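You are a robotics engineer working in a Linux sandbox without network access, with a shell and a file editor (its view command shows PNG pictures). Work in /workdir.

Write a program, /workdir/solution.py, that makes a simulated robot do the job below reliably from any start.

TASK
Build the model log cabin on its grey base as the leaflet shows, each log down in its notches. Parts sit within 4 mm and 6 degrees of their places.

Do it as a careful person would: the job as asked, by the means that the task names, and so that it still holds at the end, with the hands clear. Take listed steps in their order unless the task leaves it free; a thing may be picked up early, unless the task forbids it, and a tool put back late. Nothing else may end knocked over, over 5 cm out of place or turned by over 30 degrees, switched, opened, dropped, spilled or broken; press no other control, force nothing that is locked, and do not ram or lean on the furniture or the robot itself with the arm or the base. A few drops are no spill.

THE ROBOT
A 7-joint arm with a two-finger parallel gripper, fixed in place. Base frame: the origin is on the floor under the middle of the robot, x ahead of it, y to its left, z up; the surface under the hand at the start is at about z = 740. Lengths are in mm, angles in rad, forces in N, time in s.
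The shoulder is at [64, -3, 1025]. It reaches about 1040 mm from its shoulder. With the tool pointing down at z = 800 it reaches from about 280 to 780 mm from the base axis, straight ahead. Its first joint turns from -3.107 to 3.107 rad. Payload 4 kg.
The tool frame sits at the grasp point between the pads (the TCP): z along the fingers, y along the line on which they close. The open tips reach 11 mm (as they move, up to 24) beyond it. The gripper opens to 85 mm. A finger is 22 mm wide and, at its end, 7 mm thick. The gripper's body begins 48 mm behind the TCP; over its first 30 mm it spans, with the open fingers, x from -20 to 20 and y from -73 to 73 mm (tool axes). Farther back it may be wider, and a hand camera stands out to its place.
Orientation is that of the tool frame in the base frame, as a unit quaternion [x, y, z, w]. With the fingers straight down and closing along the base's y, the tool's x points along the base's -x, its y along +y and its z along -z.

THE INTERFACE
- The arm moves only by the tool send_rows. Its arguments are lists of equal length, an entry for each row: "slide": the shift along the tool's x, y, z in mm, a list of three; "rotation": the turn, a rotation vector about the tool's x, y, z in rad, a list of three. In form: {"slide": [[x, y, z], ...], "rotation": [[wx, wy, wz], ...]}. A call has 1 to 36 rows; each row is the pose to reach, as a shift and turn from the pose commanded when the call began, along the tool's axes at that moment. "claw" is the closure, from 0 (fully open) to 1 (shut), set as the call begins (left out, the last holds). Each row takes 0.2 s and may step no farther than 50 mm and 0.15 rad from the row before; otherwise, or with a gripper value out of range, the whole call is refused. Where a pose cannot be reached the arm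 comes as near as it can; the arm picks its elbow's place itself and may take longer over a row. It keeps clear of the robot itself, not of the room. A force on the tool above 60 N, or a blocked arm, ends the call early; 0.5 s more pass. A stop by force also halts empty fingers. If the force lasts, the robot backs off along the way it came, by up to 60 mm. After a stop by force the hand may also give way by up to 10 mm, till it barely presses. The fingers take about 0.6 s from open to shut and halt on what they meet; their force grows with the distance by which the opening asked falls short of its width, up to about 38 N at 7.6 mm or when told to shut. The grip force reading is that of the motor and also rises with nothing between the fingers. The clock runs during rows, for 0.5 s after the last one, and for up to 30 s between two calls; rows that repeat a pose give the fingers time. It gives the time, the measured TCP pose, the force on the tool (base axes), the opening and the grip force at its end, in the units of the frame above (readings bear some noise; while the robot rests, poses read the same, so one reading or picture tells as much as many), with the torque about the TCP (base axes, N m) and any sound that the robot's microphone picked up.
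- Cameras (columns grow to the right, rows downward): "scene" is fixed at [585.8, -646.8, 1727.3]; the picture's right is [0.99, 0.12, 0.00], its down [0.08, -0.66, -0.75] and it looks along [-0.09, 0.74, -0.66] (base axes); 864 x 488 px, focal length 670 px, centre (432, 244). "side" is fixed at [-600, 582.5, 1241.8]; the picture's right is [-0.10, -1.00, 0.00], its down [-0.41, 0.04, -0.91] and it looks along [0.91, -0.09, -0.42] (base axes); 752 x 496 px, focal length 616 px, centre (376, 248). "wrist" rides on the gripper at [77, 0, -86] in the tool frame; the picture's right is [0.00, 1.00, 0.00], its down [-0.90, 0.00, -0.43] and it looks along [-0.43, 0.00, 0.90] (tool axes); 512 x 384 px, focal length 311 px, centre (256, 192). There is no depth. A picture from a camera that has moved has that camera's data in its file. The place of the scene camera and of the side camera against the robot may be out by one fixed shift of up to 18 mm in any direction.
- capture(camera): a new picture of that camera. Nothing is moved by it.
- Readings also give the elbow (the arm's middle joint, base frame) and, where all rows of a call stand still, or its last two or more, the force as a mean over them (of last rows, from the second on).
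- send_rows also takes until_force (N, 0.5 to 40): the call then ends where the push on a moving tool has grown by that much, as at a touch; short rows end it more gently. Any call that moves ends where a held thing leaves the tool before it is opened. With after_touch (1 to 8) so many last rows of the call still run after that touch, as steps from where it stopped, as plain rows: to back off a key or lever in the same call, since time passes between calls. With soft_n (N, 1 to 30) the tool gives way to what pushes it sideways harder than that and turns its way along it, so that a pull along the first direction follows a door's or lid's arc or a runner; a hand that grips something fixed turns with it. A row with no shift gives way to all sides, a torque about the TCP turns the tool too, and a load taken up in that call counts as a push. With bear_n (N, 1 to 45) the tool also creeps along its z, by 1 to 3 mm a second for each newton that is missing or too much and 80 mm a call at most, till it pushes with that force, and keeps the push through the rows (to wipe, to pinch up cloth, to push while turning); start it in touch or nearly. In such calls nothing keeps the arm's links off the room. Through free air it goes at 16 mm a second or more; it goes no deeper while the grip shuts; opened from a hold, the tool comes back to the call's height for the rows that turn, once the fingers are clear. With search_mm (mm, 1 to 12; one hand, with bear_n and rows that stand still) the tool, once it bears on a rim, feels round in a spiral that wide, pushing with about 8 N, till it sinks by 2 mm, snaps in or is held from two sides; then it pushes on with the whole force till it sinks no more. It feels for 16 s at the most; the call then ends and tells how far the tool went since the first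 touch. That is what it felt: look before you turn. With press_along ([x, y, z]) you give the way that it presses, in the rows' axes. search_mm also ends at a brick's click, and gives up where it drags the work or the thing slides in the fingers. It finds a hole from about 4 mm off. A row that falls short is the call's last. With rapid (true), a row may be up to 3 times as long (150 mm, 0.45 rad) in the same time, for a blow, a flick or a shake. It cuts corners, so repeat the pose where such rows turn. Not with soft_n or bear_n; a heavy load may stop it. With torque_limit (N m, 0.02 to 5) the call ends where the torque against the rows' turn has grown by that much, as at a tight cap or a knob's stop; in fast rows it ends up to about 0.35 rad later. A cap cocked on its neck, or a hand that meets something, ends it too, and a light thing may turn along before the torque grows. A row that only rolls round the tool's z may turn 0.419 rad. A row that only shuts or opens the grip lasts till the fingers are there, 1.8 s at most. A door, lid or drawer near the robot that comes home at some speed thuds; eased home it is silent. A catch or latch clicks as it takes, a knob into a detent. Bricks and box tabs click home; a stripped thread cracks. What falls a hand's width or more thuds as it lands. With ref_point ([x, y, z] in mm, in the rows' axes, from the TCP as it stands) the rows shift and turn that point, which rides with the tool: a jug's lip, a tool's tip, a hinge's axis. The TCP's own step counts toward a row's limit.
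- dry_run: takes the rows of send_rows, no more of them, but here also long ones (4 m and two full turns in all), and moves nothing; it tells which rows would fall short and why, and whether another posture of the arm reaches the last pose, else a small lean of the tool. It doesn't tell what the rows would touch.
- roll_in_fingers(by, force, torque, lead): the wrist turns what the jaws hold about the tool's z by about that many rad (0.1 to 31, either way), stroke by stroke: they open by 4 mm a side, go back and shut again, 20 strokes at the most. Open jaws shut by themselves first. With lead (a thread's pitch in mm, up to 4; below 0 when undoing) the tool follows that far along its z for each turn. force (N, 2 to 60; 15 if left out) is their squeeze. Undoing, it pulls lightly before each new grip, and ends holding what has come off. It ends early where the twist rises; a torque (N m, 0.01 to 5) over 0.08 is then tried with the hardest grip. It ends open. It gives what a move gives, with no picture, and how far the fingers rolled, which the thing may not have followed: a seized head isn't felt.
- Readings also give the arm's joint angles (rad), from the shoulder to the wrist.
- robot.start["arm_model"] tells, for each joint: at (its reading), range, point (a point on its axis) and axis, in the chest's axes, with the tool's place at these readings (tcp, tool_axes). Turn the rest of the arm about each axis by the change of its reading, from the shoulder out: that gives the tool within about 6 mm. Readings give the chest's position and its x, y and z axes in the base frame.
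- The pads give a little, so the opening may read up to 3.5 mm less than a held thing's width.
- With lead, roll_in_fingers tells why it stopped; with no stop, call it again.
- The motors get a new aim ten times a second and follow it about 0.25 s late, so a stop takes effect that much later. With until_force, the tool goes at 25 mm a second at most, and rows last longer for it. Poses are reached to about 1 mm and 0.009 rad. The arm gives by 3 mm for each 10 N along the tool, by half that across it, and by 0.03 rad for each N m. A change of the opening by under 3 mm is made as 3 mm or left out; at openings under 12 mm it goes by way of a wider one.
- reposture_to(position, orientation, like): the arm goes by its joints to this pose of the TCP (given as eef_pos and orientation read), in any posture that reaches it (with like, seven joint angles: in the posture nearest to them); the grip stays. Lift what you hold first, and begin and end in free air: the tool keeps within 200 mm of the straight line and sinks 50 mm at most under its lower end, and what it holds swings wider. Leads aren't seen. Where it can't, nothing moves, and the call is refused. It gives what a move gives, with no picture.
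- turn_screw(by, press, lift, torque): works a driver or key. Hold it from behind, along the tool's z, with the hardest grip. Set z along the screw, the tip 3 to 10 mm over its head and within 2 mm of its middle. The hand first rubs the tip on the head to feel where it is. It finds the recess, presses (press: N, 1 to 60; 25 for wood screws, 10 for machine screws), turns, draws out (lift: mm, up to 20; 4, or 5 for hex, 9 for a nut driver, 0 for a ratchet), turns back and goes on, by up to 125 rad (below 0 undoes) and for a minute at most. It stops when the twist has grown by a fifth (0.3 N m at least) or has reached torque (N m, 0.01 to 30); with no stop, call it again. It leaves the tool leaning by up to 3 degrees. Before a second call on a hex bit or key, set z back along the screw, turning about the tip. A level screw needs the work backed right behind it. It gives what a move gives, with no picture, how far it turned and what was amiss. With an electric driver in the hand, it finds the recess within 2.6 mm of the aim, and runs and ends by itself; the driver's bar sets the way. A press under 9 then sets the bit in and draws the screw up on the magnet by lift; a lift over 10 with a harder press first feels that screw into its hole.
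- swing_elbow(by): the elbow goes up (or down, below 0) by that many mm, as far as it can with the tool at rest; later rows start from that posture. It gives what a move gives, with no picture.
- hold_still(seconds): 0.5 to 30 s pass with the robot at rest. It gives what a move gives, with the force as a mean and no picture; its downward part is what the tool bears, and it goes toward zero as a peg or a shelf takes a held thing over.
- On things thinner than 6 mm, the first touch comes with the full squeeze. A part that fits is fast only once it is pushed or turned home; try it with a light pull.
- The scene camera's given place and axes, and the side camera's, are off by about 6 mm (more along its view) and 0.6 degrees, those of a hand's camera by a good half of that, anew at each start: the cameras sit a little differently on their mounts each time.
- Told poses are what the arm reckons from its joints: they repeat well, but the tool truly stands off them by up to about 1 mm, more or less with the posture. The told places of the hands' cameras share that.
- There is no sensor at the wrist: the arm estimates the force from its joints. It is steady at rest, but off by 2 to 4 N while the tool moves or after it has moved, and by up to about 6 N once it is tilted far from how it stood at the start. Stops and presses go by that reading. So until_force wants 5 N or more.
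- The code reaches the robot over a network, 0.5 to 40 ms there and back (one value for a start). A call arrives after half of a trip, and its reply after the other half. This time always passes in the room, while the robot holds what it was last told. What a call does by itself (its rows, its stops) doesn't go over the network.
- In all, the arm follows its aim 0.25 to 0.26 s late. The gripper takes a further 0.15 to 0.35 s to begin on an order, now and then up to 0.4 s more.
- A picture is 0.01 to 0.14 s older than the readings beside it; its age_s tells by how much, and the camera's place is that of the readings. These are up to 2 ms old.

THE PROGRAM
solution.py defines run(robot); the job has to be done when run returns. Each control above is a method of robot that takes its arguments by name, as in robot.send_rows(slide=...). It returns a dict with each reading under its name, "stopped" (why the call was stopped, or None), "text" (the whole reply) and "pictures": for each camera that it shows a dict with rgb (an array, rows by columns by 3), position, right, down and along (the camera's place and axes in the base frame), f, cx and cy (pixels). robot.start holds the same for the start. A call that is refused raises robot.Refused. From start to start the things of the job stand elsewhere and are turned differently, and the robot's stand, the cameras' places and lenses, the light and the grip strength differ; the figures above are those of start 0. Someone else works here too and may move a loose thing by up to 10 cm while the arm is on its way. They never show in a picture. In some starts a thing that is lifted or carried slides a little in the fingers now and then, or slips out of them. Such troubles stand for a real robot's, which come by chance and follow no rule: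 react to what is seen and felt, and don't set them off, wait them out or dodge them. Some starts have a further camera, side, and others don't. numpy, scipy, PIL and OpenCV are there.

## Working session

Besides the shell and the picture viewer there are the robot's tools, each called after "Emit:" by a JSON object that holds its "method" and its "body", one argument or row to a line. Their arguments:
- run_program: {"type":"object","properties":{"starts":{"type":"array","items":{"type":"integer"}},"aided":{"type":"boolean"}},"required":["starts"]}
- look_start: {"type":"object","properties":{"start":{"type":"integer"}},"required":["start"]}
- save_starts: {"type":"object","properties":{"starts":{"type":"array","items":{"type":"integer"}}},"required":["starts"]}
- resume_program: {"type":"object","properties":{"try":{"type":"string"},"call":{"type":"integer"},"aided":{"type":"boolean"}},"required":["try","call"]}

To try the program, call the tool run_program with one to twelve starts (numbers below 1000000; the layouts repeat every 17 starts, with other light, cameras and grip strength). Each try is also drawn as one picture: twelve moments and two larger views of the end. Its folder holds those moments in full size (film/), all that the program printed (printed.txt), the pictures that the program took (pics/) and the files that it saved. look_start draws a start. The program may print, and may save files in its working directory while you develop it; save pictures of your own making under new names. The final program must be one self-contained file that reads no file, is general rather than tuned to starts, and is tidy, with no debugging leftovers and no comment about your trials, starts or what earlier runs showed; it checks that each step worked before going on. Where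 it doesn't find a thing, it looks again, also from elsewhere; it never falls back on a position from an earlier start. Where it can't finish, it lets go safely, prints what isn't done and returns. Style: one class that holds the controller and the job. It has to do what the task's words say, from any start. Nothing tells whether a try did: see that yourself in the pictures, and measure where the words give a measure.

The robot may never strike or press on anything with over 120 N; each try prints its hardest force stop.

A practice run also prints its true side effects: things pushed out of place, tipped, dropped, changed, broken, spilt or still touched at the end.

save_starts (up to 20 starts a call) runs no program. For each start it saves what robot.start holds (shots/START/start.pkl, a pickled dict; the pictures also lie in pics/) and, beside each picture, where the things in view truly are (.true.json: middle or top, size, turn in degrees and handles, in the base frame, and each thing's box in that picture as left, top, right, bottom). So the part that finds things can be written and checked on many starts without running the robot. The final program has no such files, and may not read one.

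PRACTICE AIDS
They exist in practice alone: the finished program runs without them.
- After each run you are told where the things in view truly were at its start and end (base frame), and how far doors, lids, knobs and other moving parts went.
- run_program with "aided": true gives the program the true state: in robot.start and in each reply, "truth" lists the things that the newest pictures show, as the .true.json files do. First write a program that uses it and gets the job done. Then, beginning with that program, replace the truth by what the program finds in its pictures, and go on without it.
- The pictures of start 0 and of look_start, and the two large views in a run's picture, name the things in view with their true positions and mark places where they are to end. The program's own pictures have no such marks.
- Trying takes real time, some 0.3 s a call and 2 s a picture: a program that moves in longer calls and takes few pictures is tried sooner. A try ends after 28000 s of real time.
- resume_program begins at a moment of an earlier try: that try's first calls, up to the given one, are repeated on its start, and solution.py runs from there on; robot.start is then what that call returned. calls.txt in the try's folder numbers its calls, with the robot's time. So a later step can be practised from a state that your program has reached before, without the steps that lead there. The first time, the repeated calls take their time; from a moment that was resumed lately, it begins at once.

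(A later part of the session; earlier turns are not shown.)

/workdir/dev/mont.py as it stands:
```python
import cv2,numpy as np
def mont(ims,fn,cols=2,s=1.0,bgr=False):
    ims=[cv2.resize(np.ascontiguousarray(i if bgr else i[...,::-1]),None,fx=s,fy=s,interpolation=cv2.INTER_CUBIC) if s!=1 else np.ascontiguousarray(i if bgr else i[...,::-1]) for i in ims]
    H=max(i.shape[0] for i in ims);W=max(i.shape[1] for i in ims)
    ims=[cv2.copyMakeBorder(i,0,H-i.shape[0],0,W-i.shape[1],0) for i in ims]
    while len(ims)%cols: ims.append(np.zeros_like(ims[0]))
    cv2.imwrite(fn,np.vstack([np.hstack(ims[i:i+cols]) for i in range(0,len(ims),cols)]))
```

```bash
cd /workdir && ls -la . dev runs tmp | head -120 && cat dev/geo.py && cat dev/meas.py
```

```text
.:
total 36
drwxr-xr-x  8 agent agent 4096 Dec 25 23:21 .
drwxr-xr-x 22 root  root  4096 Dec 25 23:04 ..
drwxr-xr-x  2 agent agent 4096 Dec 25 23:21 dev
drwxr-xr-x  2 agent agent 4096 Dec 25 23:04 pics
drwxr-xr-x 11 agent agent 4096 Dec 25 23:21 runs
drwxr-xr-x 19 agent agent 4096 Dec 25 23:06 shots
-rw-r--r--  1 agent agent 3548 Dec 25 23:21 solution.py
drwxr-xr-x  3 agent agent 4096 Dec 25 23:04 start0
drwxr-xr-x  2 agent agent 4096 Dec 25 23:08 tmp

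dev:
total 84
drwxr-xr-x 2 agent agent 4096 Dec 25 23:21 .
drwxr-xr-x 8 agent agent 4096 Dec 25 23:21 ..
-rw-r--r-- 1 agent agent 1082 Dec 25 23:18 T7.pkl
-rw-r--r-- 1 agent agent 7168 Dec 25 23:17 cal1.pkl
-rw-r--r-- 1 agent agent 1671 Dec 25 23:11 e1.py
-rw-r--r-- 1 agent agent  625 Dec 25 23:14 e2.py
-rw-r--r-- 1 agent agent  931 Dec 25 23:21 e3.py
-rw-r--r-- 1 agent agent 3975 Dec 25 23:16 geo.py
-rw-r--r-- 1 agent agent  973 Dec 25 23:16 m1.py
-rw-r--r-- 1 agent agent 1259 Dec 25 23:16 m2.py
-rw-r--r-- 1 agent agent  471 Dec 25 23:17 m3.py
-rw-r--r-- 1 agent agent 1239 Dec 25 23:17 m4.py
-rw-r--r-- 1 agent agent 1572 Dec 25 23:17 m5.py
-rw-r--r-- 1 agent agent  561 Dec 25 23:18 m6.py
-rw-r--r-- 1 agent agent 1771 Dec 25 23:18 m7.py
-rw-r--r-- 1 agent agent 1258 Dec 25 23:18 m8.py
-rw-r--r-- 1 agent agent 6922 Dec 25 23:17 meas.py
-rw-r--r-- 1 agent agent  545 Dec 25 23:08 mont.py
-rw-r--r-- 1 agent agent 2574 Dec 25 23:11 x0.py

runs:
total 44
drwxr-xr-x 11 agent agent 4096 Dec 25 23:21 .
drwxr-xr-x  8 agent agent 4096 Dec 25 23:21 ..
drwxr-xr-x  4 agent agent 4096 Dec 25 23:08 002_start0
drwxr-xr-x  4 agent agent 4096 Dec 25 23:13 003_start1
drwxr-xr-x  4 agent agent 4096 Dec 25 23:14 004_start1
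drwxr-xr-x  4 agent agent 4096 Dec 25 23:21 005_start10
drwxr-xr-x  4 agent agent 4096 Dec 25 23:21 005_start13
drwxr-xr-x  4 agent agent 4096 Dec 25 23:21 005_start14
drwxr-xr-x  4 agent agent 4096 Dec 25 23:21 005_start16
drwxr-xr-x  4 agent agent 4096 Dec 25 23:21 005_start3
drwxr-xr-x  4 agent agent 4096 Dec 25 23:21 005_start7

tmp:
total 19988
drwxr-xr-x 2 agent agent    4096 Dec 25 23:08 .
drwxr-xr-x 8 agent agent    4096 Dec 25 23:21 ..
-rw-r--r-- 1 agent agent 1479991 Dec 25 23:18 a.png
-rw-r--r-- 1 agent agent 3100691 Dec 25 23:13 b.png
-rw-r--r-- 1 agent agent 2280479 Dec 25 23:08 c.png
-rw-r--r-- 1 agent agent 2303582 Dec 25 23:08 d.png
-rw-r--r-- 1 agent agent 2765374 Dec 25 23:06 g0.png
-rw-r--r-- 1 agent agent 2767318 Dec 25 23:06 g1.png
-rw-r--r-- 1 agent agent 2887357 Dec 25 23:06 g2.png
-rw-r--r-- 1 agent agent 2857670 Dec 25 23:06 g3.png
import itertools
from types import SimpleNamespace as Record

import cv2
import numpy as np
from scipy.spatial import ConvexHull
from scipy.spatial.transform import Rotation


def pose(position=(0, 0, 0), turn=(0, 0, 0)):
    """A 4 x 4 pose from a position and a rotation vector."""
    T = np.eye(4)
    T[:3, :3] = Rotation.from_rotvec(turn).as_matrix()
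    T[:3, 3] = position
    return T


def flat(x, y, z, yaw=0.0):
    """A level pose."""
    return pose((x, y, z), (0, 0, yaw))


def apply(T, points):
    return np.asarray(points) @ T[:3, :3].T + T[:3, 3]


def inv(T):
    return np.linalg.inv(T)


def twist(T):
    """Position and rotation vector of a pose."""
    return np.r_[T[:3, 3], Rotation.from_matrix(T[:3, :3]).as_rotvec()]


def yaw_of(T):
    return np.arctan2(T[1, 0], T[0, 0])


def wrap(angle, period=2 * np.pi):
    return (angle + period / 2) % period - period / 2


def box(xs, ys, zs):
    return np.array(list(itertools.product(xs, ys, zs)), float)


def bar(xs, section):
    """A prism along x with the given (y, z) section."""
    return np.array([(x, y, z) for x in xs for y, z in section], float)


def solid(pieces, step=4.0):
    """A union of convex pieces: their planes, and points along the union's edges."""
    planes, edges = [], []
    for corners in pieces:
        faces = ConvexHull(corners).equations
        faces = faces[np.unique(faces.round(3) + 0.0, axis=0, return_index=True)[1]]
        planes.append(faces)
        on = np.abs(corners @ faces[:, :3].T + faces[:, 3]) < 1e-2
        for i, j in itertools.combinations(range(len(corners)), 2):
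            length = np.linalg.norm(corners[j] - corners[i])
            if (on[i] & on[j]).sum() >= 2 and length > 2.5:
                n = max(2, round(length / step))
                along = (corners[j] - corners[i]) / length
                edges += [np.r_[corners[i] + along * length * (k + 0.5) / n, along] for k in range(n)]
    most = max(map(len, planes))
    shape = Record(pieces=pieces, corners=np.vstack(pieces),
                   planes=np.array([np.resize(p, (most, 4)) for p in planes]))
    edges = np.array(edges)
    edges = edges[np.unique(edges[:, :3].round(1), axis=0, return_index=True)[1]]
    points, along = edges[:, :3], edges[:, 3:]
    u = np.cross(along, (0.31, 0.57, 0.76))
    u /= np.linalg.norm(u, axis=1, keepdims=True)
    turn = np.linspace(0, 2 * np.pi, 72, endpoint=False)[:, None]
    ring = u[:, None] * np.cos(turn) + np.cross(along, u)[:, None] * np.sin(turn)
    inside = depth(shape, (points[:, None] + 0.2 * ring).reshape(-1, 3)).reshape(len(points), -1) > -1e-6
    count = inside.sum(1)
    real = (np.abs(count - 36) > 3) & (count < 70) & (count > 0)
    rows = np.arange(len(points))
    sides = np.stack([ring[rows, (inside & ~np.roll(inside, k, 1)).argmax(1)] for k in (1, -1)], 1)
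    reach = np.arange(0.5, 6.1, 0.5)
    probes = points[:, None, None] + sides[:, :, None] * reach[:, None]
    level = depth(shape, probes.reshape(-1, 3)).reshape(probes.shape[:3])
    width = 0.5 + 0.5 * np.cumprod(np.abs(level) < 0.1 + 0.09 * reach, axis=2).sum(2)
    shape.points, shape.along, shape.sides = points[real], along[real], (sides * width[..., None])[real]
    return shape


def depth(shape, points):
    """How deep the points lie in a solid; below zero outside."""
    planes = shape.planes
    return -(np.tensordot(points, planes[..., :3], (1, 2)) + planes[..., 3]).max(2).min(1)


def blocks(shape, eye, points, slack=0.4):
    """Which of the points a solid hides from the eye (all in the solid's frame)."""
    planes = shape.planes
    start = planes[..., :3] @ eye + planes[..., 3] + slack * 0.2
    rate = np.tensordot(points - eye, planes[..., :3], (1, 2))
    rate[np.abs(rate) < 1e-9] = 1e-9
    t = -start / rate
    enter = np.where(rate < 0, t, 0).max(2)
    leave = np.where(rate > 0, t, 9).min(2)
    return ((enter < leave) & (enter < 1 - slack / np.linalg.norm(points - eye, axis=1)[:, None])).any(1)
import sys,pickle; sys.path.insert(0,'/workdir/dev')
from geo import *
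from mont import mont
np.set_printoptions(suppress=True,precision=2,linewidth=170)
def octa(h=11,cut=None,lo=None):
    a=11*np.tan(np.pi/8)
    if cut: s=[(11,a),(11-(cut-a),cut)]
    else: s=[(11,a),(a,11)]
    up=[(sy*y,z) for y,z in s for sy in (1,-1)]
    return up+([(y,-z) for y,z in up] if lo is None else [(11,lo),(-11,lo)])
def log(x0,x1,notches,w=24,lo=None,cut=5.5):
    xs=[x0]+[n+s*w/2 for n in notches for s in (-1,1)]+[x1]
    return [bar(xs[i:i+2],octa(cut=cut if i%2 else None,lo=lo)) for i in range(len(xs)-1)]
def mkview(c,opening=85):
    T=np.eye(4); R=np.column_stack([c['right'],c['down'],c['along']]); T[:3,:3]=Rotation.from_matrix(R).as_matrix(); T[:3,3]=c['position']
    L=np.log(cv2.GaussianBlur(c['rgb'].astype(np.float32),(0,0),0.6)+10)
    F=np.dstack([L.mean(2),2.5*(L[...,0]-L[...,1]),1.5*(L[...,1]-L[...,2])])
    return Record(told=T,f=c['f'],c=np.array([c['cx'],c['cy']])+OFF,F=F,rgb=c['rgb'],opening=opening,own=np.eye(4))
OFF=-0.5
MOUNT=np.eye(4); MOUNT[:3,:3]=np.column_stack([[0,1,0],[-.9027,0,-.4303],[-.4303,0,.9027]]); MOUNT[:3,:3]=Rotation.from_matrix(MOUNT[:3,:3]).as_matrix(); MOUNT[:3,3]=[76.8,0,-86.1]
def tip(w): return 11+np.sqrt(57.5**2-(w/2-5.5)**2)-44
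def fingers(w,g=0):
    e=tip(w); P=[]
    for s in (1,-1):
        P.append(box((-11-g,11+g),(s*(w/2-g),s*(w/2+7+g)),(e-37.5,e+g)))
        if g: P.append(np.vstack([box((-14,14),(s*w/2,s*(w/2+12)),(e-10,)),box((-22,22),(s*(w/2-3),s*(w/2+50)),(e-45,e-90))]))
    return P
def proj(v,Y): return v.f*Y[...,:2]/Y[...,2:]+v.c
def samples(v,C,shape,T,occ):
    A=inv(C)@T; Y=apply(A,shape.points); u=proj(v,Y); H,W=v.F.shape[:2]
    ok=(Y[:,2]>20)&(u[:,0]>4)&(u[:,0]<W-5)&(u[:,1]>4)&(u[:,1]<H-5)
    idx=np.flatnonzero(ok)
    for sh,To in [(shape,T)]+occ:
        if len(idx): idx=idx[~blocks(sh,apply(inv(To),C[:3,3]),apply(inv(To)@T,shape.points[idx]))]
    Y,u=Y[idx],u[idx]; t=proj(v,Y+shape.along[idx]@A[:3,:3].T)-u; tl=np.linalg.norm(t,axis=1); t/=tl[:,None]; n=np.c_[-t[:,1],t[:,0]]
    sd=np.einsum('ijk,ik->ij',proj(v,Y[:,None]+shape.sides[idx]@A[:3,:3].T)-u[:,None],n)
    sil=sd[:,0]*sd[:,1]>0
    keep=(tl>.3*v.f/Y[:,2])&(sil|(np.abs(sd).min(1)>2.5))
    g=np.c_[n,-(n*Y[:,:2]).sum(1)/Y[:,2]]*v.f/Y[:,2:]; gb=g@A[:3,:3]
    k=keep
    return Record(idx=idx[k],u=u[k],n=n[k],t=t[k],sil=sil[k],Jb=np.c_[gb,np.cross(shape.points[idx],gb)][k],Jc=-np.c_[g,np.cross(Y,g)][k])
def profile(v,s,R):
    o=np.arange(-R-1,R+1.01,.5)
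    P=[cv2.remap(v.F,(s.u[:,None]+s.n[:,None]*o[:,None]+k*s.t[:,None]).astype(np.float32),None,cv2.INTER_LINEAR,borderMode=cv2.BORDER_REPLICATE) for k in (-1.5,0,1.5)]
    m=sum(P)/3; gn=np.linalg.norm(m[:,4:]-m[:,:-4],axis=2); gt=np.linalg.norm((P[2]-P[0])[:,2:-2],axis=2)*2/3
    return o[2:-2],gn,gt
def peaks(v,s,R):
    o,gn,gt=profile(v,s,R+.5)
    a,b,c=gn[:,:-2],gn[:,1:-1],gn[:,2:]; o=o[1:-1]
    sc=np.where((b>=a)&(b>c),np.maximum(b-gt[:,1:-1],0),0); sc=sc/(sc+.15)
    j=(sc*np.exp(-.5*(o/(.6*R))**2)).argmax(1); i=np.arange(len(j))
    return o[j]+.25*(a-c)[i,j]/np.minimum((a-2*b+c)[i,j],-1e-6),sc[i,j]
def fit(V,B,cal,Rs=(8,5,3,2,2,2),calsig=(3,3,3,.01,.01,.01),own=(.3,.3,.3,.0005,.0005,.0005)):
    for R in Rs:
        n=6*(1+len(B)+len(V)); H=np.zeros((n,n)); b=np.zeros(n); out=[]
        for vi,v in enumerate(V):
            C=v.told@v.own@cal
            if not hasattr(v,'fg'): v.fg=solid(fingers(v.opening,2),50)
            tool=v.told@inv(MOUNT)
            for bi,x in enumerate(B):
                T=tool@x.T if getattr(x,'held',0) else x.T
                sh=x.shape(v) if callable(x.shape) else x.shape
                occ=[] if getattr(x,'held',0) else [(v.fg,tool)]+[(y.shape,y.T) for y in B if y is not x and not getattr(y,'held',0)]
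                if np.linalg.norm(T[:3,3]-C[:3,3])>330: continue
                s=samples(v,C,sh,T,occ)
                if len(s.u)<3: continue
                r,w=peaks(v,s,R); w=w*(w>.15)/(1+(r/(.25*R))**2)**2/.7**2/4
                J=np.zeros((len(r),n)); J[:,:6]=s.Jc; J[:,6+6*bi:12+6*bi]=s.Jb
                if not getattr(x,'held',0): k=6*(1+len(B)+vi); J[:,k:k+6]=s.Jc
                H+=J.T@(J*w[:,None]); b+=J.T@(w*r); out.append((vi,bi,s,r,w))
        sig=np.concatenate([calsig]+[x.sig for x in B]+[own]*len(V)); x0=np.concatenate([twist(cal)]+[np.zeros(6) for x in B]+[twist(v.own) for v in V])
        if not np.any(np.array(calsig)>1e-3): x0[:6]=0
        sig=np.maximum(sig,1e-7); d=np.linalg.solve(H+np.diag(sig**-2),b-x0/sig**2).reshape(-1,6)
        cal=cal@pose(d[0,:3],d[0,3:])
        for x,e in zip(B,d[1:]): x.T=x.T@pose(e[:3],e[3:])
        for v,e in zip(V,d[1+len(B):]): v.own=v.own@pose(e[:3],e[3:])
    return cal,out
def draw(v,vi,out,k=2,crop=None):
    im=cv2.resize(v.rgb,None,fx=k,fy=k,interpolation=cv2.INTER_CUBIC)
    for i,bi,s,r,w in out:
        if i==vi:
            for u,t,rr in zip(s.u,s.t,r):
                p=(u+.5)*k-.5; cv2.line(im,tuple(np.round((p-t*k*.7)*16).astype(int)),tuple(np.round((p+t*k*.7)*16).astype(int)),(0,255,255) if abs(rr)<.8 else (255,0,255),1,cv2.LINE_AA,4)
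    return im
def report(B,bi,out,shape=None,minn=8):
    sh=shape or B[bi].shape; G={}
    for i,b,s,r,w in out:
        if b!=bi: continue
        for j,k in enumerate(s.idx):
            a=sh.along[k]*np.sign(sh.along[k][np.abs(sh.along[k]).argmax()]); p=sh.points[k]; q=p-a*(p@a)
            G.setdefault((tuple(a.round(2)+0.),tuple(q.round(1)+0.)),[]).append(np.r_[s.Jb[j,:3],r[j],w[j]])
    for (a,q),L in sorted(G.items()):
        L=np.array(L); J,r,w=L[:,:3],L[:,3],L[:,4]
        if (w>.01).sum()<minn: continue
        H=J.T@(J*w[:,None])+np.eye(3)*.3; d=np.linalg.solve(H,J.T@(w*r))
        print('dir',np.array(a),'at',np.array(q),'off',d,'n',(w>.01).sum(),'sd',np.sqrt(np.diag(np.linalg.inv(H))).round(1))
def rect(v,cal,T,o,a,b,ra,rb,k=6,grid=10):
    A=np.arange(ra[0],ra[1],1/k); Bq=np.arange(rb[1],rb[0],-1/k)
    P=np.array(o,float)+A[None,:,None]*np.array(a,float)+Bq[:,None,None]*np.array(b,float)
    u=proj(v,apply(inv(v.told@v.own@cal)@T,P)).astype(np.float32)
    im=cv2.remap(v.rgb,u,None,cv2.INTER_CUBIC); im=np.clip(255*(im/220.)**.75,0,255).astype(np.uint8)
    for x in range(int(np.ceil(ra[0]/grid))*grid,ra[1],grid):
        X=int((x-ra[0])*k); cv2.putText(im,str(x),(X+2,12),0,.38,(0,0,255))
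        im[::4,X]=(0,0,255)
    for y in range(int(np.floor(rb[0]/grid)+1)*grid,rb[1]+1,grid):
        Y=int((rb[1]-y)*k); cv2.putText(im,str(y),(0,Y-2),0,.38,(0,0,255)); im[Y,::4]=(0,0,255)
    return im
def sect(notch,half,a=6.2,cut=5.5):
    up=[(11,cut),(-11,cut)] if notch else [(11,a),(a,11),(-a,11),(-11,a)]
    return up+([(11,0),(-11,0)] if half else [(y,-z) for y,z in up])
def log(x0,x1,notches,w=25,half=False):
    xs=[x0]+[n+s*w/2 for n in notches for s in (-1,1)]+[x1]
    return [bar(xs[i:i+2],sect(i%2,half)) for i in range(len(xs)-1)]
sh=lambda P,y,z:[p+[0,y,z] for p in P]
```

```bash
cd /workdir && cat dev/x0.py dev/e3.py dev/mont.py; cat shots/3/pics/000_scene.true.json | head -60
```

```text
import numpy as np, pickle, time
from scipy.spatial.transform import Rotation as Rot
CAM=np.array([77.,0,-86]); CA=np.array([-0.4308,0,0.9024]); CR=np.array([0,1.,0]); CD=np.cross(CA,CR)
DOWN=np.diag([1.,-1,-1]); S=np.array([60.,0,1025])
def rz(a): return Rot.from_rotvec([0,0,a]).as_matrix()
def wrap(a): return (a+np.pi)%(2*np.pi)-np.pi
def split(p,R):
    th=np.arctan2(p[1],p[0]-60); z=R[:,2]; ax=np.cross([0,0,-1],z); n=np.linalg.norm(ax)
    lean=ax/max(n,1e-9)*np.arctan2(n,-z[2]); x=Rot.from_rotvec(-lean).apply(R[:,0])
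    return np.r_[np.hypot(p[0]-60,p[1]),th,p[2],wrap(np.arctan2(x[1],x[0])-th),(rz(-th)@lean)[:2]]
def join(c):
    return np.array([60+c[0]*np.cos(c[1]),c[0]*np.sin(c[1]),c[2]]), rz(c[1])@Rot.from_rotvec([c[4],c[5],0]).as_matrix()@rz(c[3])@DOWN
class X:
    def __init__(s,r): s.r=r; s.o=r.start; s.shots=[]
    def pose(s): return np.array(s.o['eef_pos']),Rot.from_quat(s.o['orientation']).as_matrix()
    def rows(s,P,**k):
        p0,R0=s.pose()
        s.o=s.r.send_rows(slide=[(R0.T@(p-p0)).tolist() for p,R in P],rotation=[Rot.from_matrix(R0.T@R).as_rotvec().tolist() for p,R in P],**k)
    def move(s,p,R,tag='',**k):
        a=split(*s.pose()); b=split(p,R); d=b-a
        n=int(max(1,np.ceil(np.linalg.norm([d[0],d[1]*max(a[0],b[0]),d[2]])/40),np.ceil((abs(d[1]+d[3])+np.linalg.norm(d[4:])+abs(d[1])*.6)/0.13)))
        P=[join(a+d*(i+1)/n) for i in range(n)]
        while P:
            s.rows(P[:18]+[P[:18][-1]],**k); P=P[18:]
        p1,R1=s.pose()
        print(tag,'err',(p1-p).round(2),np.degrees(Rot.from_matrix(R1@R.T).as_rotvec()).round(2),s.o['stopped'],s.o['joint angles'],round(np.linalg.norm(p1-309.5*R1[:,2]-S)),s.o['ft_force'])
    def snap(s,name,cam='wrist'):
        o=s.r.capture(camera=cam)
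        s.shots.append((name,o['pictures'][cam],s.o['eef_pos'],s.o['orientation'],s.o['opening']))
    def look(s,name,tgt,yaw,el,dist,azi=None,**k):
        # camera at elevation el, looking along azimuth azi; the tool's x has about the azimuth yaw
        azi=yaw+180 if azi is None else azi
        az,el,yaw=np.radians([azi,el,yaw])
        a=np.array([np.cos(az)*np.cos(el),np.sin(az)*np.cos(el),-np.sin(el)])
        r=np.array([np.sin(yaw),-np.cos(yaw),0]); r-=a*(a@r); r/=np.linalg.norm(r); d=np.cross(a,r)
        R=np.column_stack([r,d,a])@np.column_stack([CR,CD,CA]).T
        p=np.array(tgt)-dist*a-R@CAM
        if s.pose()[0][2]<900 and np.linalg.norm(p-s.pose()[0])>30:
            p0,R0=s.pose(); s.move(np.r_[p0[:2],900],R0); s.move(np.r_[p[:2],max(900,p[2])],R)
        s.move(p,R,name,**k); s.snap(name)
def run(robot):
    x=X(robot)
    c=robot.start['pictures']['scene']
    L=np.log(c['rgb'].astype(np.float32)+10); a=L[...,0]-L[...,1]; b=L[...,1]-L[...,2]
    import cv2
    m=cv2.erode(((a>.3)&(b>.3)).astype(np.uint8),np.ones((2,2)))>0
    v,u=np.nonzero(m); r=c['along']+np.outer(u-c['cx'],c['right'])/c['f']+np.outer(v-c['cy'],c['down'])/c['f']
    P=c['position']+r*((755-c['position'][2])/r[:,2:]); rr=np.hypot(P[:,0]-60,P[:,1]); th=np.degrees(np.arctan2(P[:,1],P[:,0]-60))[(rr>280)&(rr<950)]
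    lo,hi=np.percentile(th,[1,99]); print('range',lo,hi,len(th))
    p,R=x.pose()
    k=split(p,R); k[2]=max(k[2],1060); x.move(*join(k))
    n=int(np.ceil((hi-lo)/17))+1
    A=np.linspace(lo,hi,n)
    for rc,AA in ((500,A[::-1]),(730,A)):
        for t in AA:
            x.look('s',[60+rc*np.cos(np.radians(t)),rc*np.sin(np.radians(t)),740],t,90,430)
    pickle.dump(x.shots,open('shots.pkl','wb'))
    import sys; print('done')
import cv2,numpy as np
def mont(ims,fn,cols=2,s=1.0,bgr=False):
    ims=[cv2.resize(np.ascontiguousarray(i if bgr else i[...,::-1]),None,fx=s,fy=s,interpolation=cv2.INTER_CUBIC) if s!=1 else np.ascontiguousarray(i if bgr else i[...,::-1]) for i in ims]
    H=max(i.shape[0] for i in ims);W=max(i.shape[1] for i in ims)
    ims=[cv2.copyMakeBorder(i,0,H-i.shape[0],0,W-i.shape[1],0) for i in ims]
    while len(ims)%cols: ims.append(np.zeros_like(ims[0]))
    cv2.imwrite(fn,np.vstack([np.hstack(ims[i:i+cols]) for i in range(0,len(ims),cols)]))
{"time_s": 0.0, "things": [{"name": "cabin base", "centre": [709.0, 25.0, 752.0], "size": [224.0, 188.0, 25.0], "yaw": -4.0, "tilt": 0, "foot_top_z": [740.0, 765.0], "box": [432, 165, 526, 222]}, {"name": "cabin door", "centre": [528.0, -94.0, 767.0], "size": [44.0, 12.0, 54.0], "yaw": -108.0, "tilt": 0, "foot_top_z": [740.0, 794.0], "box": [421, 216, 427, 243]}, {"name": "cross log", "centre": [529.0, 166.0, 751.0], "size": [148.0, 22.0, 22.0], "yaw": 0.0, "tilt": 0, "foot_top_z": [740.0, 762.0], "box": [377, 161, 429, 178]}, {"name": "cross log", "centre": [541.0, 226.0, 751.0], "size": [148.0, 22.0, 22.0], "yaw": 174.0, "tilt": 0, "foot_top_z": [740.0, 762.0], "box": [378, 150, 428, 163]}, {"name": "long log", "centre": [450.0, -279.0, 751.0], "size": [192.0, 22.0, 22.0], "yaw": -88.0, "tilt": 0, "foot_top_z":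 [740.0, 762.0], "box": [394, 264, 426, 340]}, {"name": "short log", "centre": [485.0, -441.0, 751.0], "size": [73.0, 22.0, 22.0], "yaw": -57.0, "tilt": 0, "foot_top_z": [740.0, 762.0], "box": [427, 346, 462, 379]}, {"name": "short log", "centre": [614.0, -470.0, 751.0], "size": [73.0, 22.0, 22.0], "yaw": -108.0, "tilt": 0, "foot_top_z": [740.0, 762.0], "box": [503, 342, 517, 380]}, {"name": "cross log", "centre": [550.0, 281.0, 751.0], "size": [148.0, 22.0, 22.0], "yaw": -8.0, "tilt": 0, "foot_top_z": [740.0, 762.0], "box": [378, 139, 426, 151]}, {"name": "cross log", "centre": [548.0, 358.0, 751.0], "size": [148.0, 22.0, 22.0], "yaw": 168.0, "tilt": 0, "foot_top_z": [740.0, 762.0], "box": [373, 126, 420, 135]}, {"name": "long log", "centre": [503.0, -252.0, 751.0], "size": [192.0, 22.0, 22.0], "yaw": -91.0, "tilt": 0, "foot_top_z": [740.0, 762.0], "box": [416, 251, 445, 324]}, {"name": "short log", "centre": [724.0, -321.0, 751.0], "size": [73.0, 22.0, 22.0], "yaw": 99.0, "tilt": 0, "foot_top_z": [740.0, 762.0], "box": [519, 275, 545, 305]}, {"name": "short log", "centre": [499.0, -569.0, 751.0], "size": [73.0, 22.0, 22.0], "yaw": 174.0, "tilt": 0, "foot_top_z": [740.0, 762.0], "box": [449, 414, 492, 434]}, {"name": "cross log", "centre": [486.0, 529.0, 751.0], "size": [148.0, 22.0, 22.0], "yaw": -46.0, "tilt": 0, "foot_top_z": [740.0, 762.0], "box": [350, 96, 389, 115]}, {"name": "cross log", "centre": [625.0, 523.0, 751.0], "size": [148.0, 22.0, 22.0], "yaw": -114.0, "tilt": 0, "foot_top_z": [740.0, 762.0], "box": [401, 87, 416, 115]}, {"name": "long log", "centre": [578.0, -298.0, 751.0], "size": [192.0, 22.0, 22.0], "yaw": -90.0, "tilt": 0, "foot_top_z": [740.0, 762.0], "box": [450, 259, 486, 334]}, {"name": "long log", "centre": [627.0, -274.0, 751.0], "size": [192.0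, 22.0, 22.0], "yaw": -86.0, "tilt": 0, "foot_top_z": [740.0, 762.0], "box": [465, 249, 507, 319]}]}
```

View /workdir/start0/pics/000_scene.png

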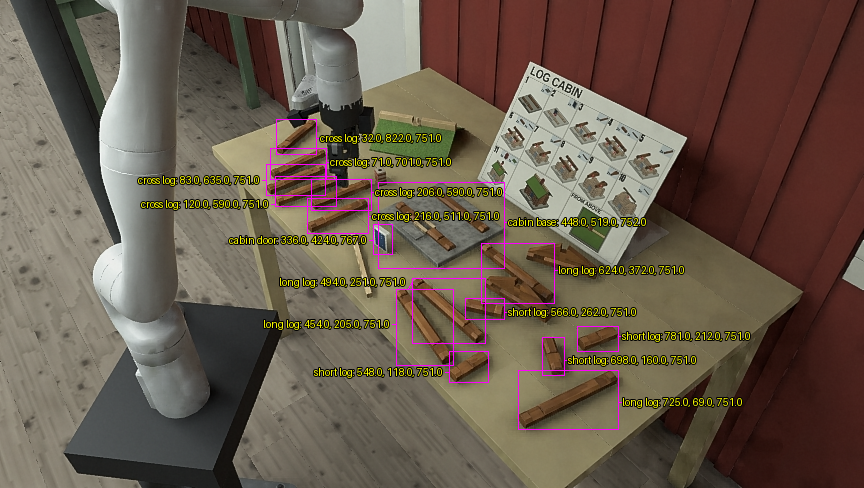

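```bash
cd /workdir && cat > dev/v1.py <<'E'
import sys,pickle; sys.path.insert(0,'dev')
from mont import mont
S=pickle.load(open(f'runs/005_start{sys.argv[1]}/shots.pkl','rb'))
print(len(S)); mont([s[1]['rgb'] for s in S],'tmp/a.png',4,0.9)
E
python dev/v1.py 7; cat dev/m8.py dev/m7.py; ls runs/005_start7 runs/005_start7/pics | head -30; cat runs/005_start7/printed.txt | cut -c1-200 | head -8
```

```text
14
from m5 import *
import io,contextlib
F=(50,50,0,0,0,.3)
Ts=pickle.load(open('T7.pkl','rb'))
def rep(B,i,out,**k):
    f=io.StringIO()
    with contextlib.redirect_stdout(f): report(B,i,out,**k)
    print('\n'.join(l for l in f.getvalue().splitlines()))
def oct(w,h,c): return [(s*a,t*b) for a,b in [(w,h-c),(w-c,h)] for s in (1,-1) for t in (1,-1)]
beam=[bar((-96,96),oct(6,6,1.7))+[0,0,6]]
c=1.5
door=[np.vstack([box((-22,22),(-6+c,6-c),(c,54-c)),box((-22+c,22-c),(-6,6),(c,54-c)),box((-22+c,22-c),(-6+c,6-c),(0,54))])]
B=[Record(shape=solid(door),T=Ts[2],sig=F),Record(shape=solid([box((-10.5,10.5),(-10.5,10.5),(0,40))]),T=Ts[3],sig=F),Record(shape=solid(beam),T=Ts[4],sig=F)]
cal,out=fit(V,B,cal,Rs=(8,6,4,3,3),calsig=(0,)*6)
rep(B,0,out,minn=30);rep(B,2,out,minn=5)
def cr(V,i,x,y,out,k=4): return draw(V[i],i,out,k)[max(0,y*k-240):y*k+240,max(0,x*k-300):x*k+300]
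ims=[cr(V,19,270,200,out),cr(V,11,255,185,out),cr(V,12,170,190,out)]
W=[mkview(s[1],s[4]) for s in S[45:56]]
B=[Record(shape=lambda v:solid(fingers(v.opening),2.5),T=np.eye(4),held=1,sig=(3,3,3,.01,.01,.01))]
cal,out=fit(W,B,cal,Rs=(14,10,8,6,4,3,3),calsig=(0,)*6)
print(twist(B[0].T))
ims+=[cr(W,0,140,290,out),cr(W,3,256,250,out),cr(W,7,256,250,out)]
mont(ims,'/workdir/tmp/a.png',3,1)
from m5 import *
F=(50,50,0,0,0,.3)
G=flat(720.7,115.7,740,np.arctan2(180.22-51.2,684.84-756.57))
Rf=flat(346.3,545.7,740,np.arctan2(556.7-412.4,480.8-328.2))
def plate(pts,t): return np.array([(x,y,z) for x,z in pts for y in (-t,t)],float)
gab=sh(log(-74,74,(-48,48)),0,11)+[plate([(s*74,22),(s*7,22),(s*7,61)],7) for s in (1,-1)]+[box((-7,7),(-7,7),(22,48))]
roof=[bar((-104,104),[(0,49),(0,53.6),(s*85,0),(s*85,4.6)]) for s in (1,-1)]+[box((s*12.5,s*104),(-7,7),(51,68)) for s in (1,-1)]+[box((-12,12),(-12,12),(50,55))]
beam=[bar((-98,98),[(5,0),(-5,0),(6,1),(-6,1),(6,8),(-6,8),(3,11),(-3,11)])]
beam=[box((-98,98),(-5.5,5.5),(0,10))]
B=[Record(shape=solid(gab),T=G,sig=F),Record(shape=solid(roof),T=Rf,sig=F),
Record(shape=solid([box((-22,22),(-6,6),(0,54))]),T=flat(368,245,740,np.radians(-73)),sig=F),
Record(shape=solid([box((-10.5,10.5),(-10.5,10.5),(0,40))]),T=flat(428.4,178.2,740,np.arctan2(180.08-192.49,442.84-425.72)),sig=F),
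Record(shape=solid(beam),T=flat(367.5,161.7,740,np.arctan2(224.82-98.65,293.04-441.97)),sig=F),
Record(shape=solid(log(-36.5,36.5,(10.5,))),T=flat(660,-115,751,np.radians(-159)),sig=F),
]
cal,out=fit(V,B,cal,Rs=(8,6,4,4,4,4),calsig=(0,)*6)
for i in range(5):
    print(i,B[i].T[:3,3],np.degrees(yaw_of(B[i].T)))
    import io,contextlib
    f=io.StringIO()
    with contextlib.redirect_stdout(f): report(B,i,out,minn=7)
    for l in f.getvalue().splitlines():
        if i==0 and (' 11. ' in l or '-11. ' in l or '6.2' in l): continue
        print(l.split(' sd')[0])
pickle.dump([x.T for x in B],open('T7.pkl','wb'))
def cr(i,x,y): return draw(V[i],i,out,4)[max(0,y*4-240):y*4+240,max(0,x*4-300):x*4+300]
mont([cr(19,270,200),cr(11,255,185),cr(14,256,192),cr(31,256,192),cr(28,220,170),cr(12,170,190)],'/workdir/tmp/a.png',3,1)
runs/005_start7:
calls.txt
film
film.png
pics
printed.txt
shots.pkl
solution.py

runs/005_start7/pics:
000_scene.json
000_scene.png
000_side.json
000_side.png
000_wrist.json
000_wrist.png
005_wrist.json
005_wrist.png
007_wrist.json
007_wrist.png
009_wrist.json
009_wrist.png
012_wrist.json
012_wrist.png
014_wrist.json
014_wrist.png
016_wrist.json
016_wrist.png
018_wrist.json
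018_wrist.png
range -6.120359737972735 88.95680655892588 8954
done
```

View /workdir/tmp/a.png

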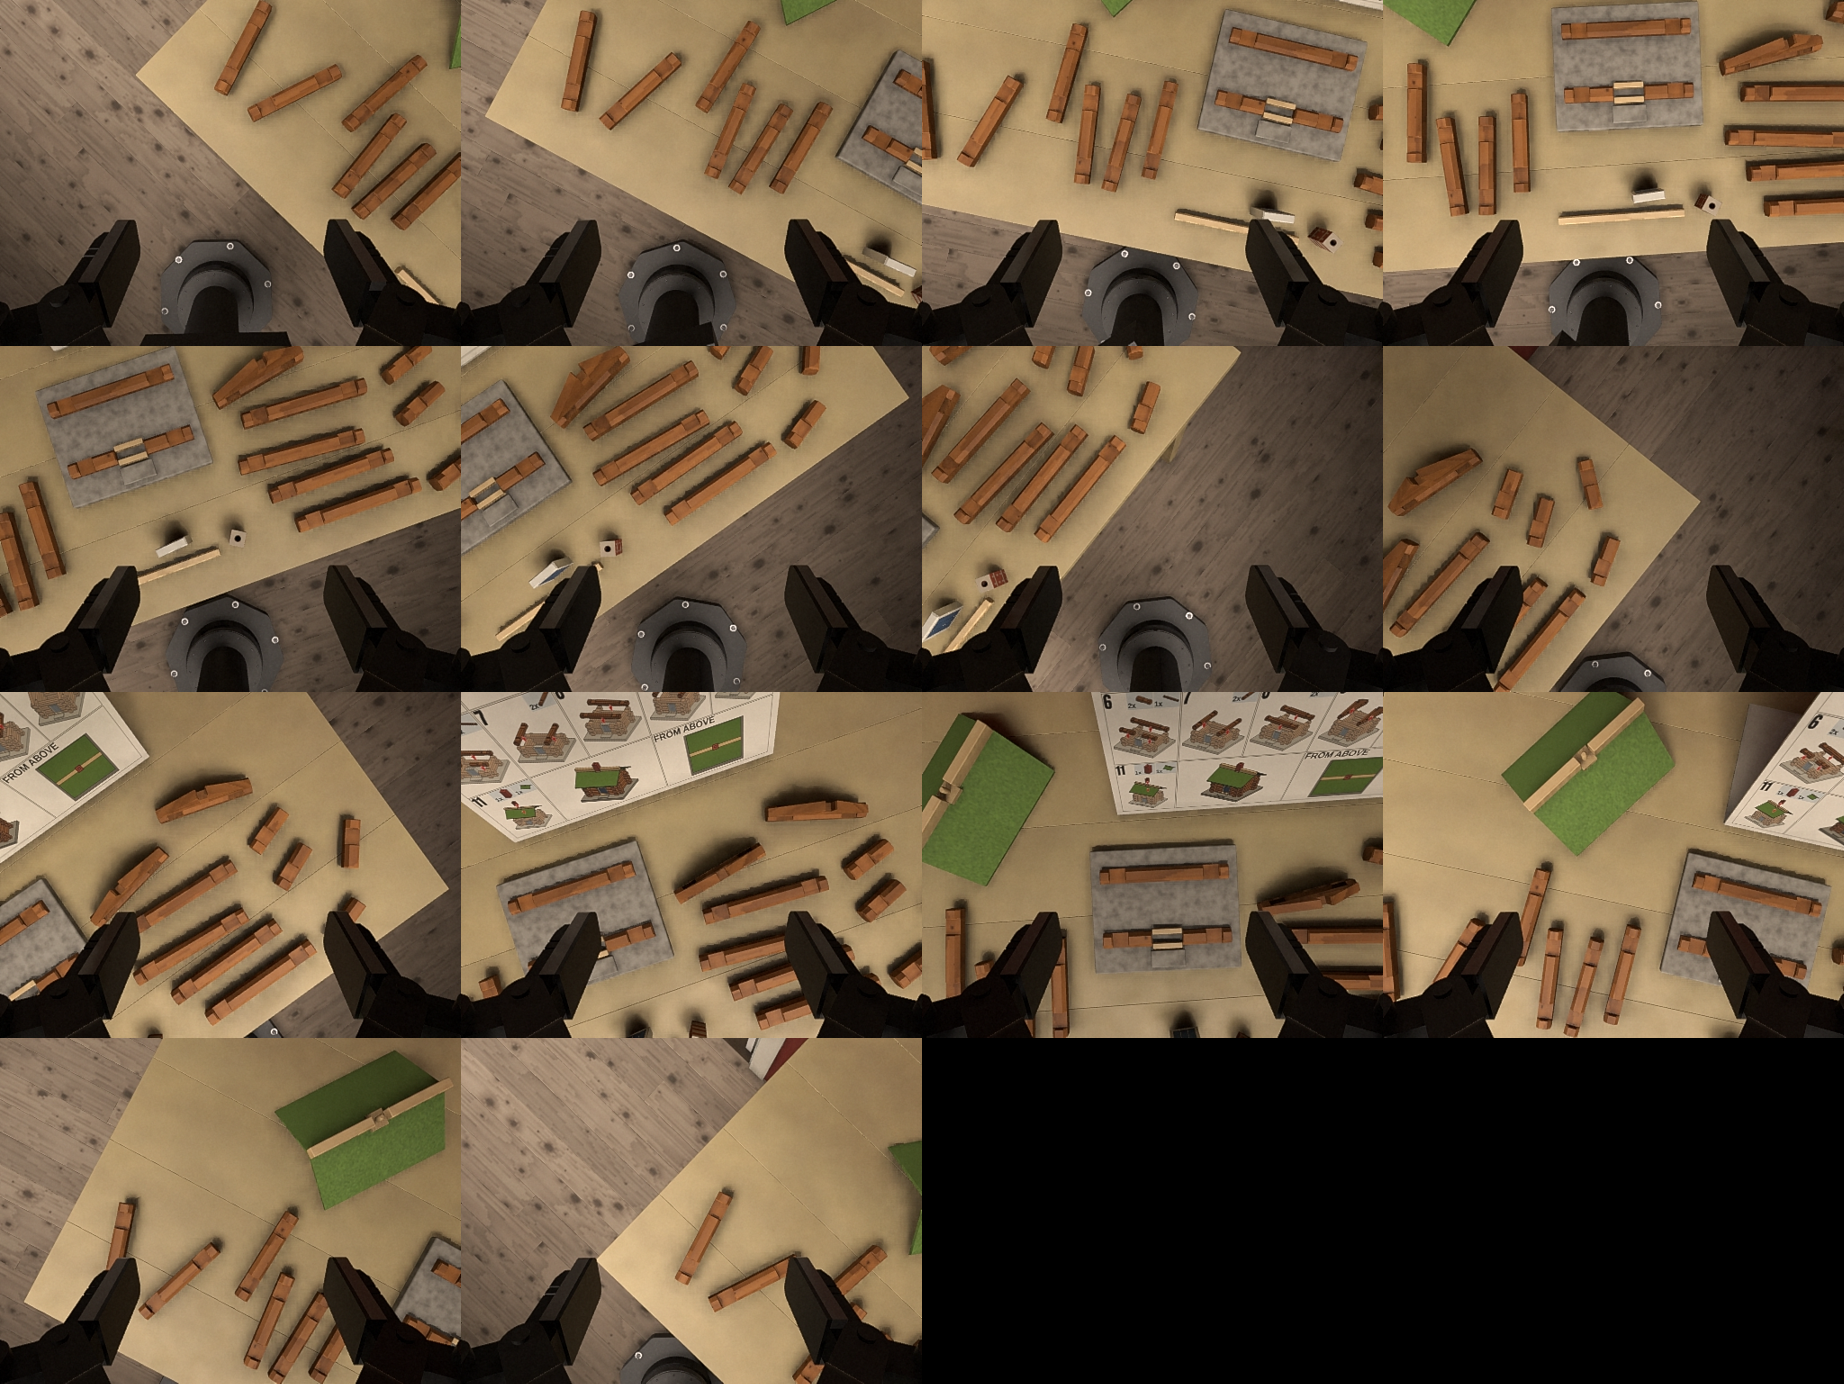

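```bash
cd /workdir && cat > dev/v1.py <<'E'
import sys,pickle; sys.path.insert(0,'dev')
from mont import mont
ims=[]
for k in (3,10,13,14,16):
    S=pickle.load(open(f'runs/005_start{k}/shots.pkl','rb')); n=len(S)//2
    ims+=[S[i][1]['rgb'] for i in (n//2-1,n//2+1,n+n//2-2,n+n//2+1)]
mont(ims,'tmp/a.png',4,0.9)
E
python dev/v1.py
```

```text
(no output)
```

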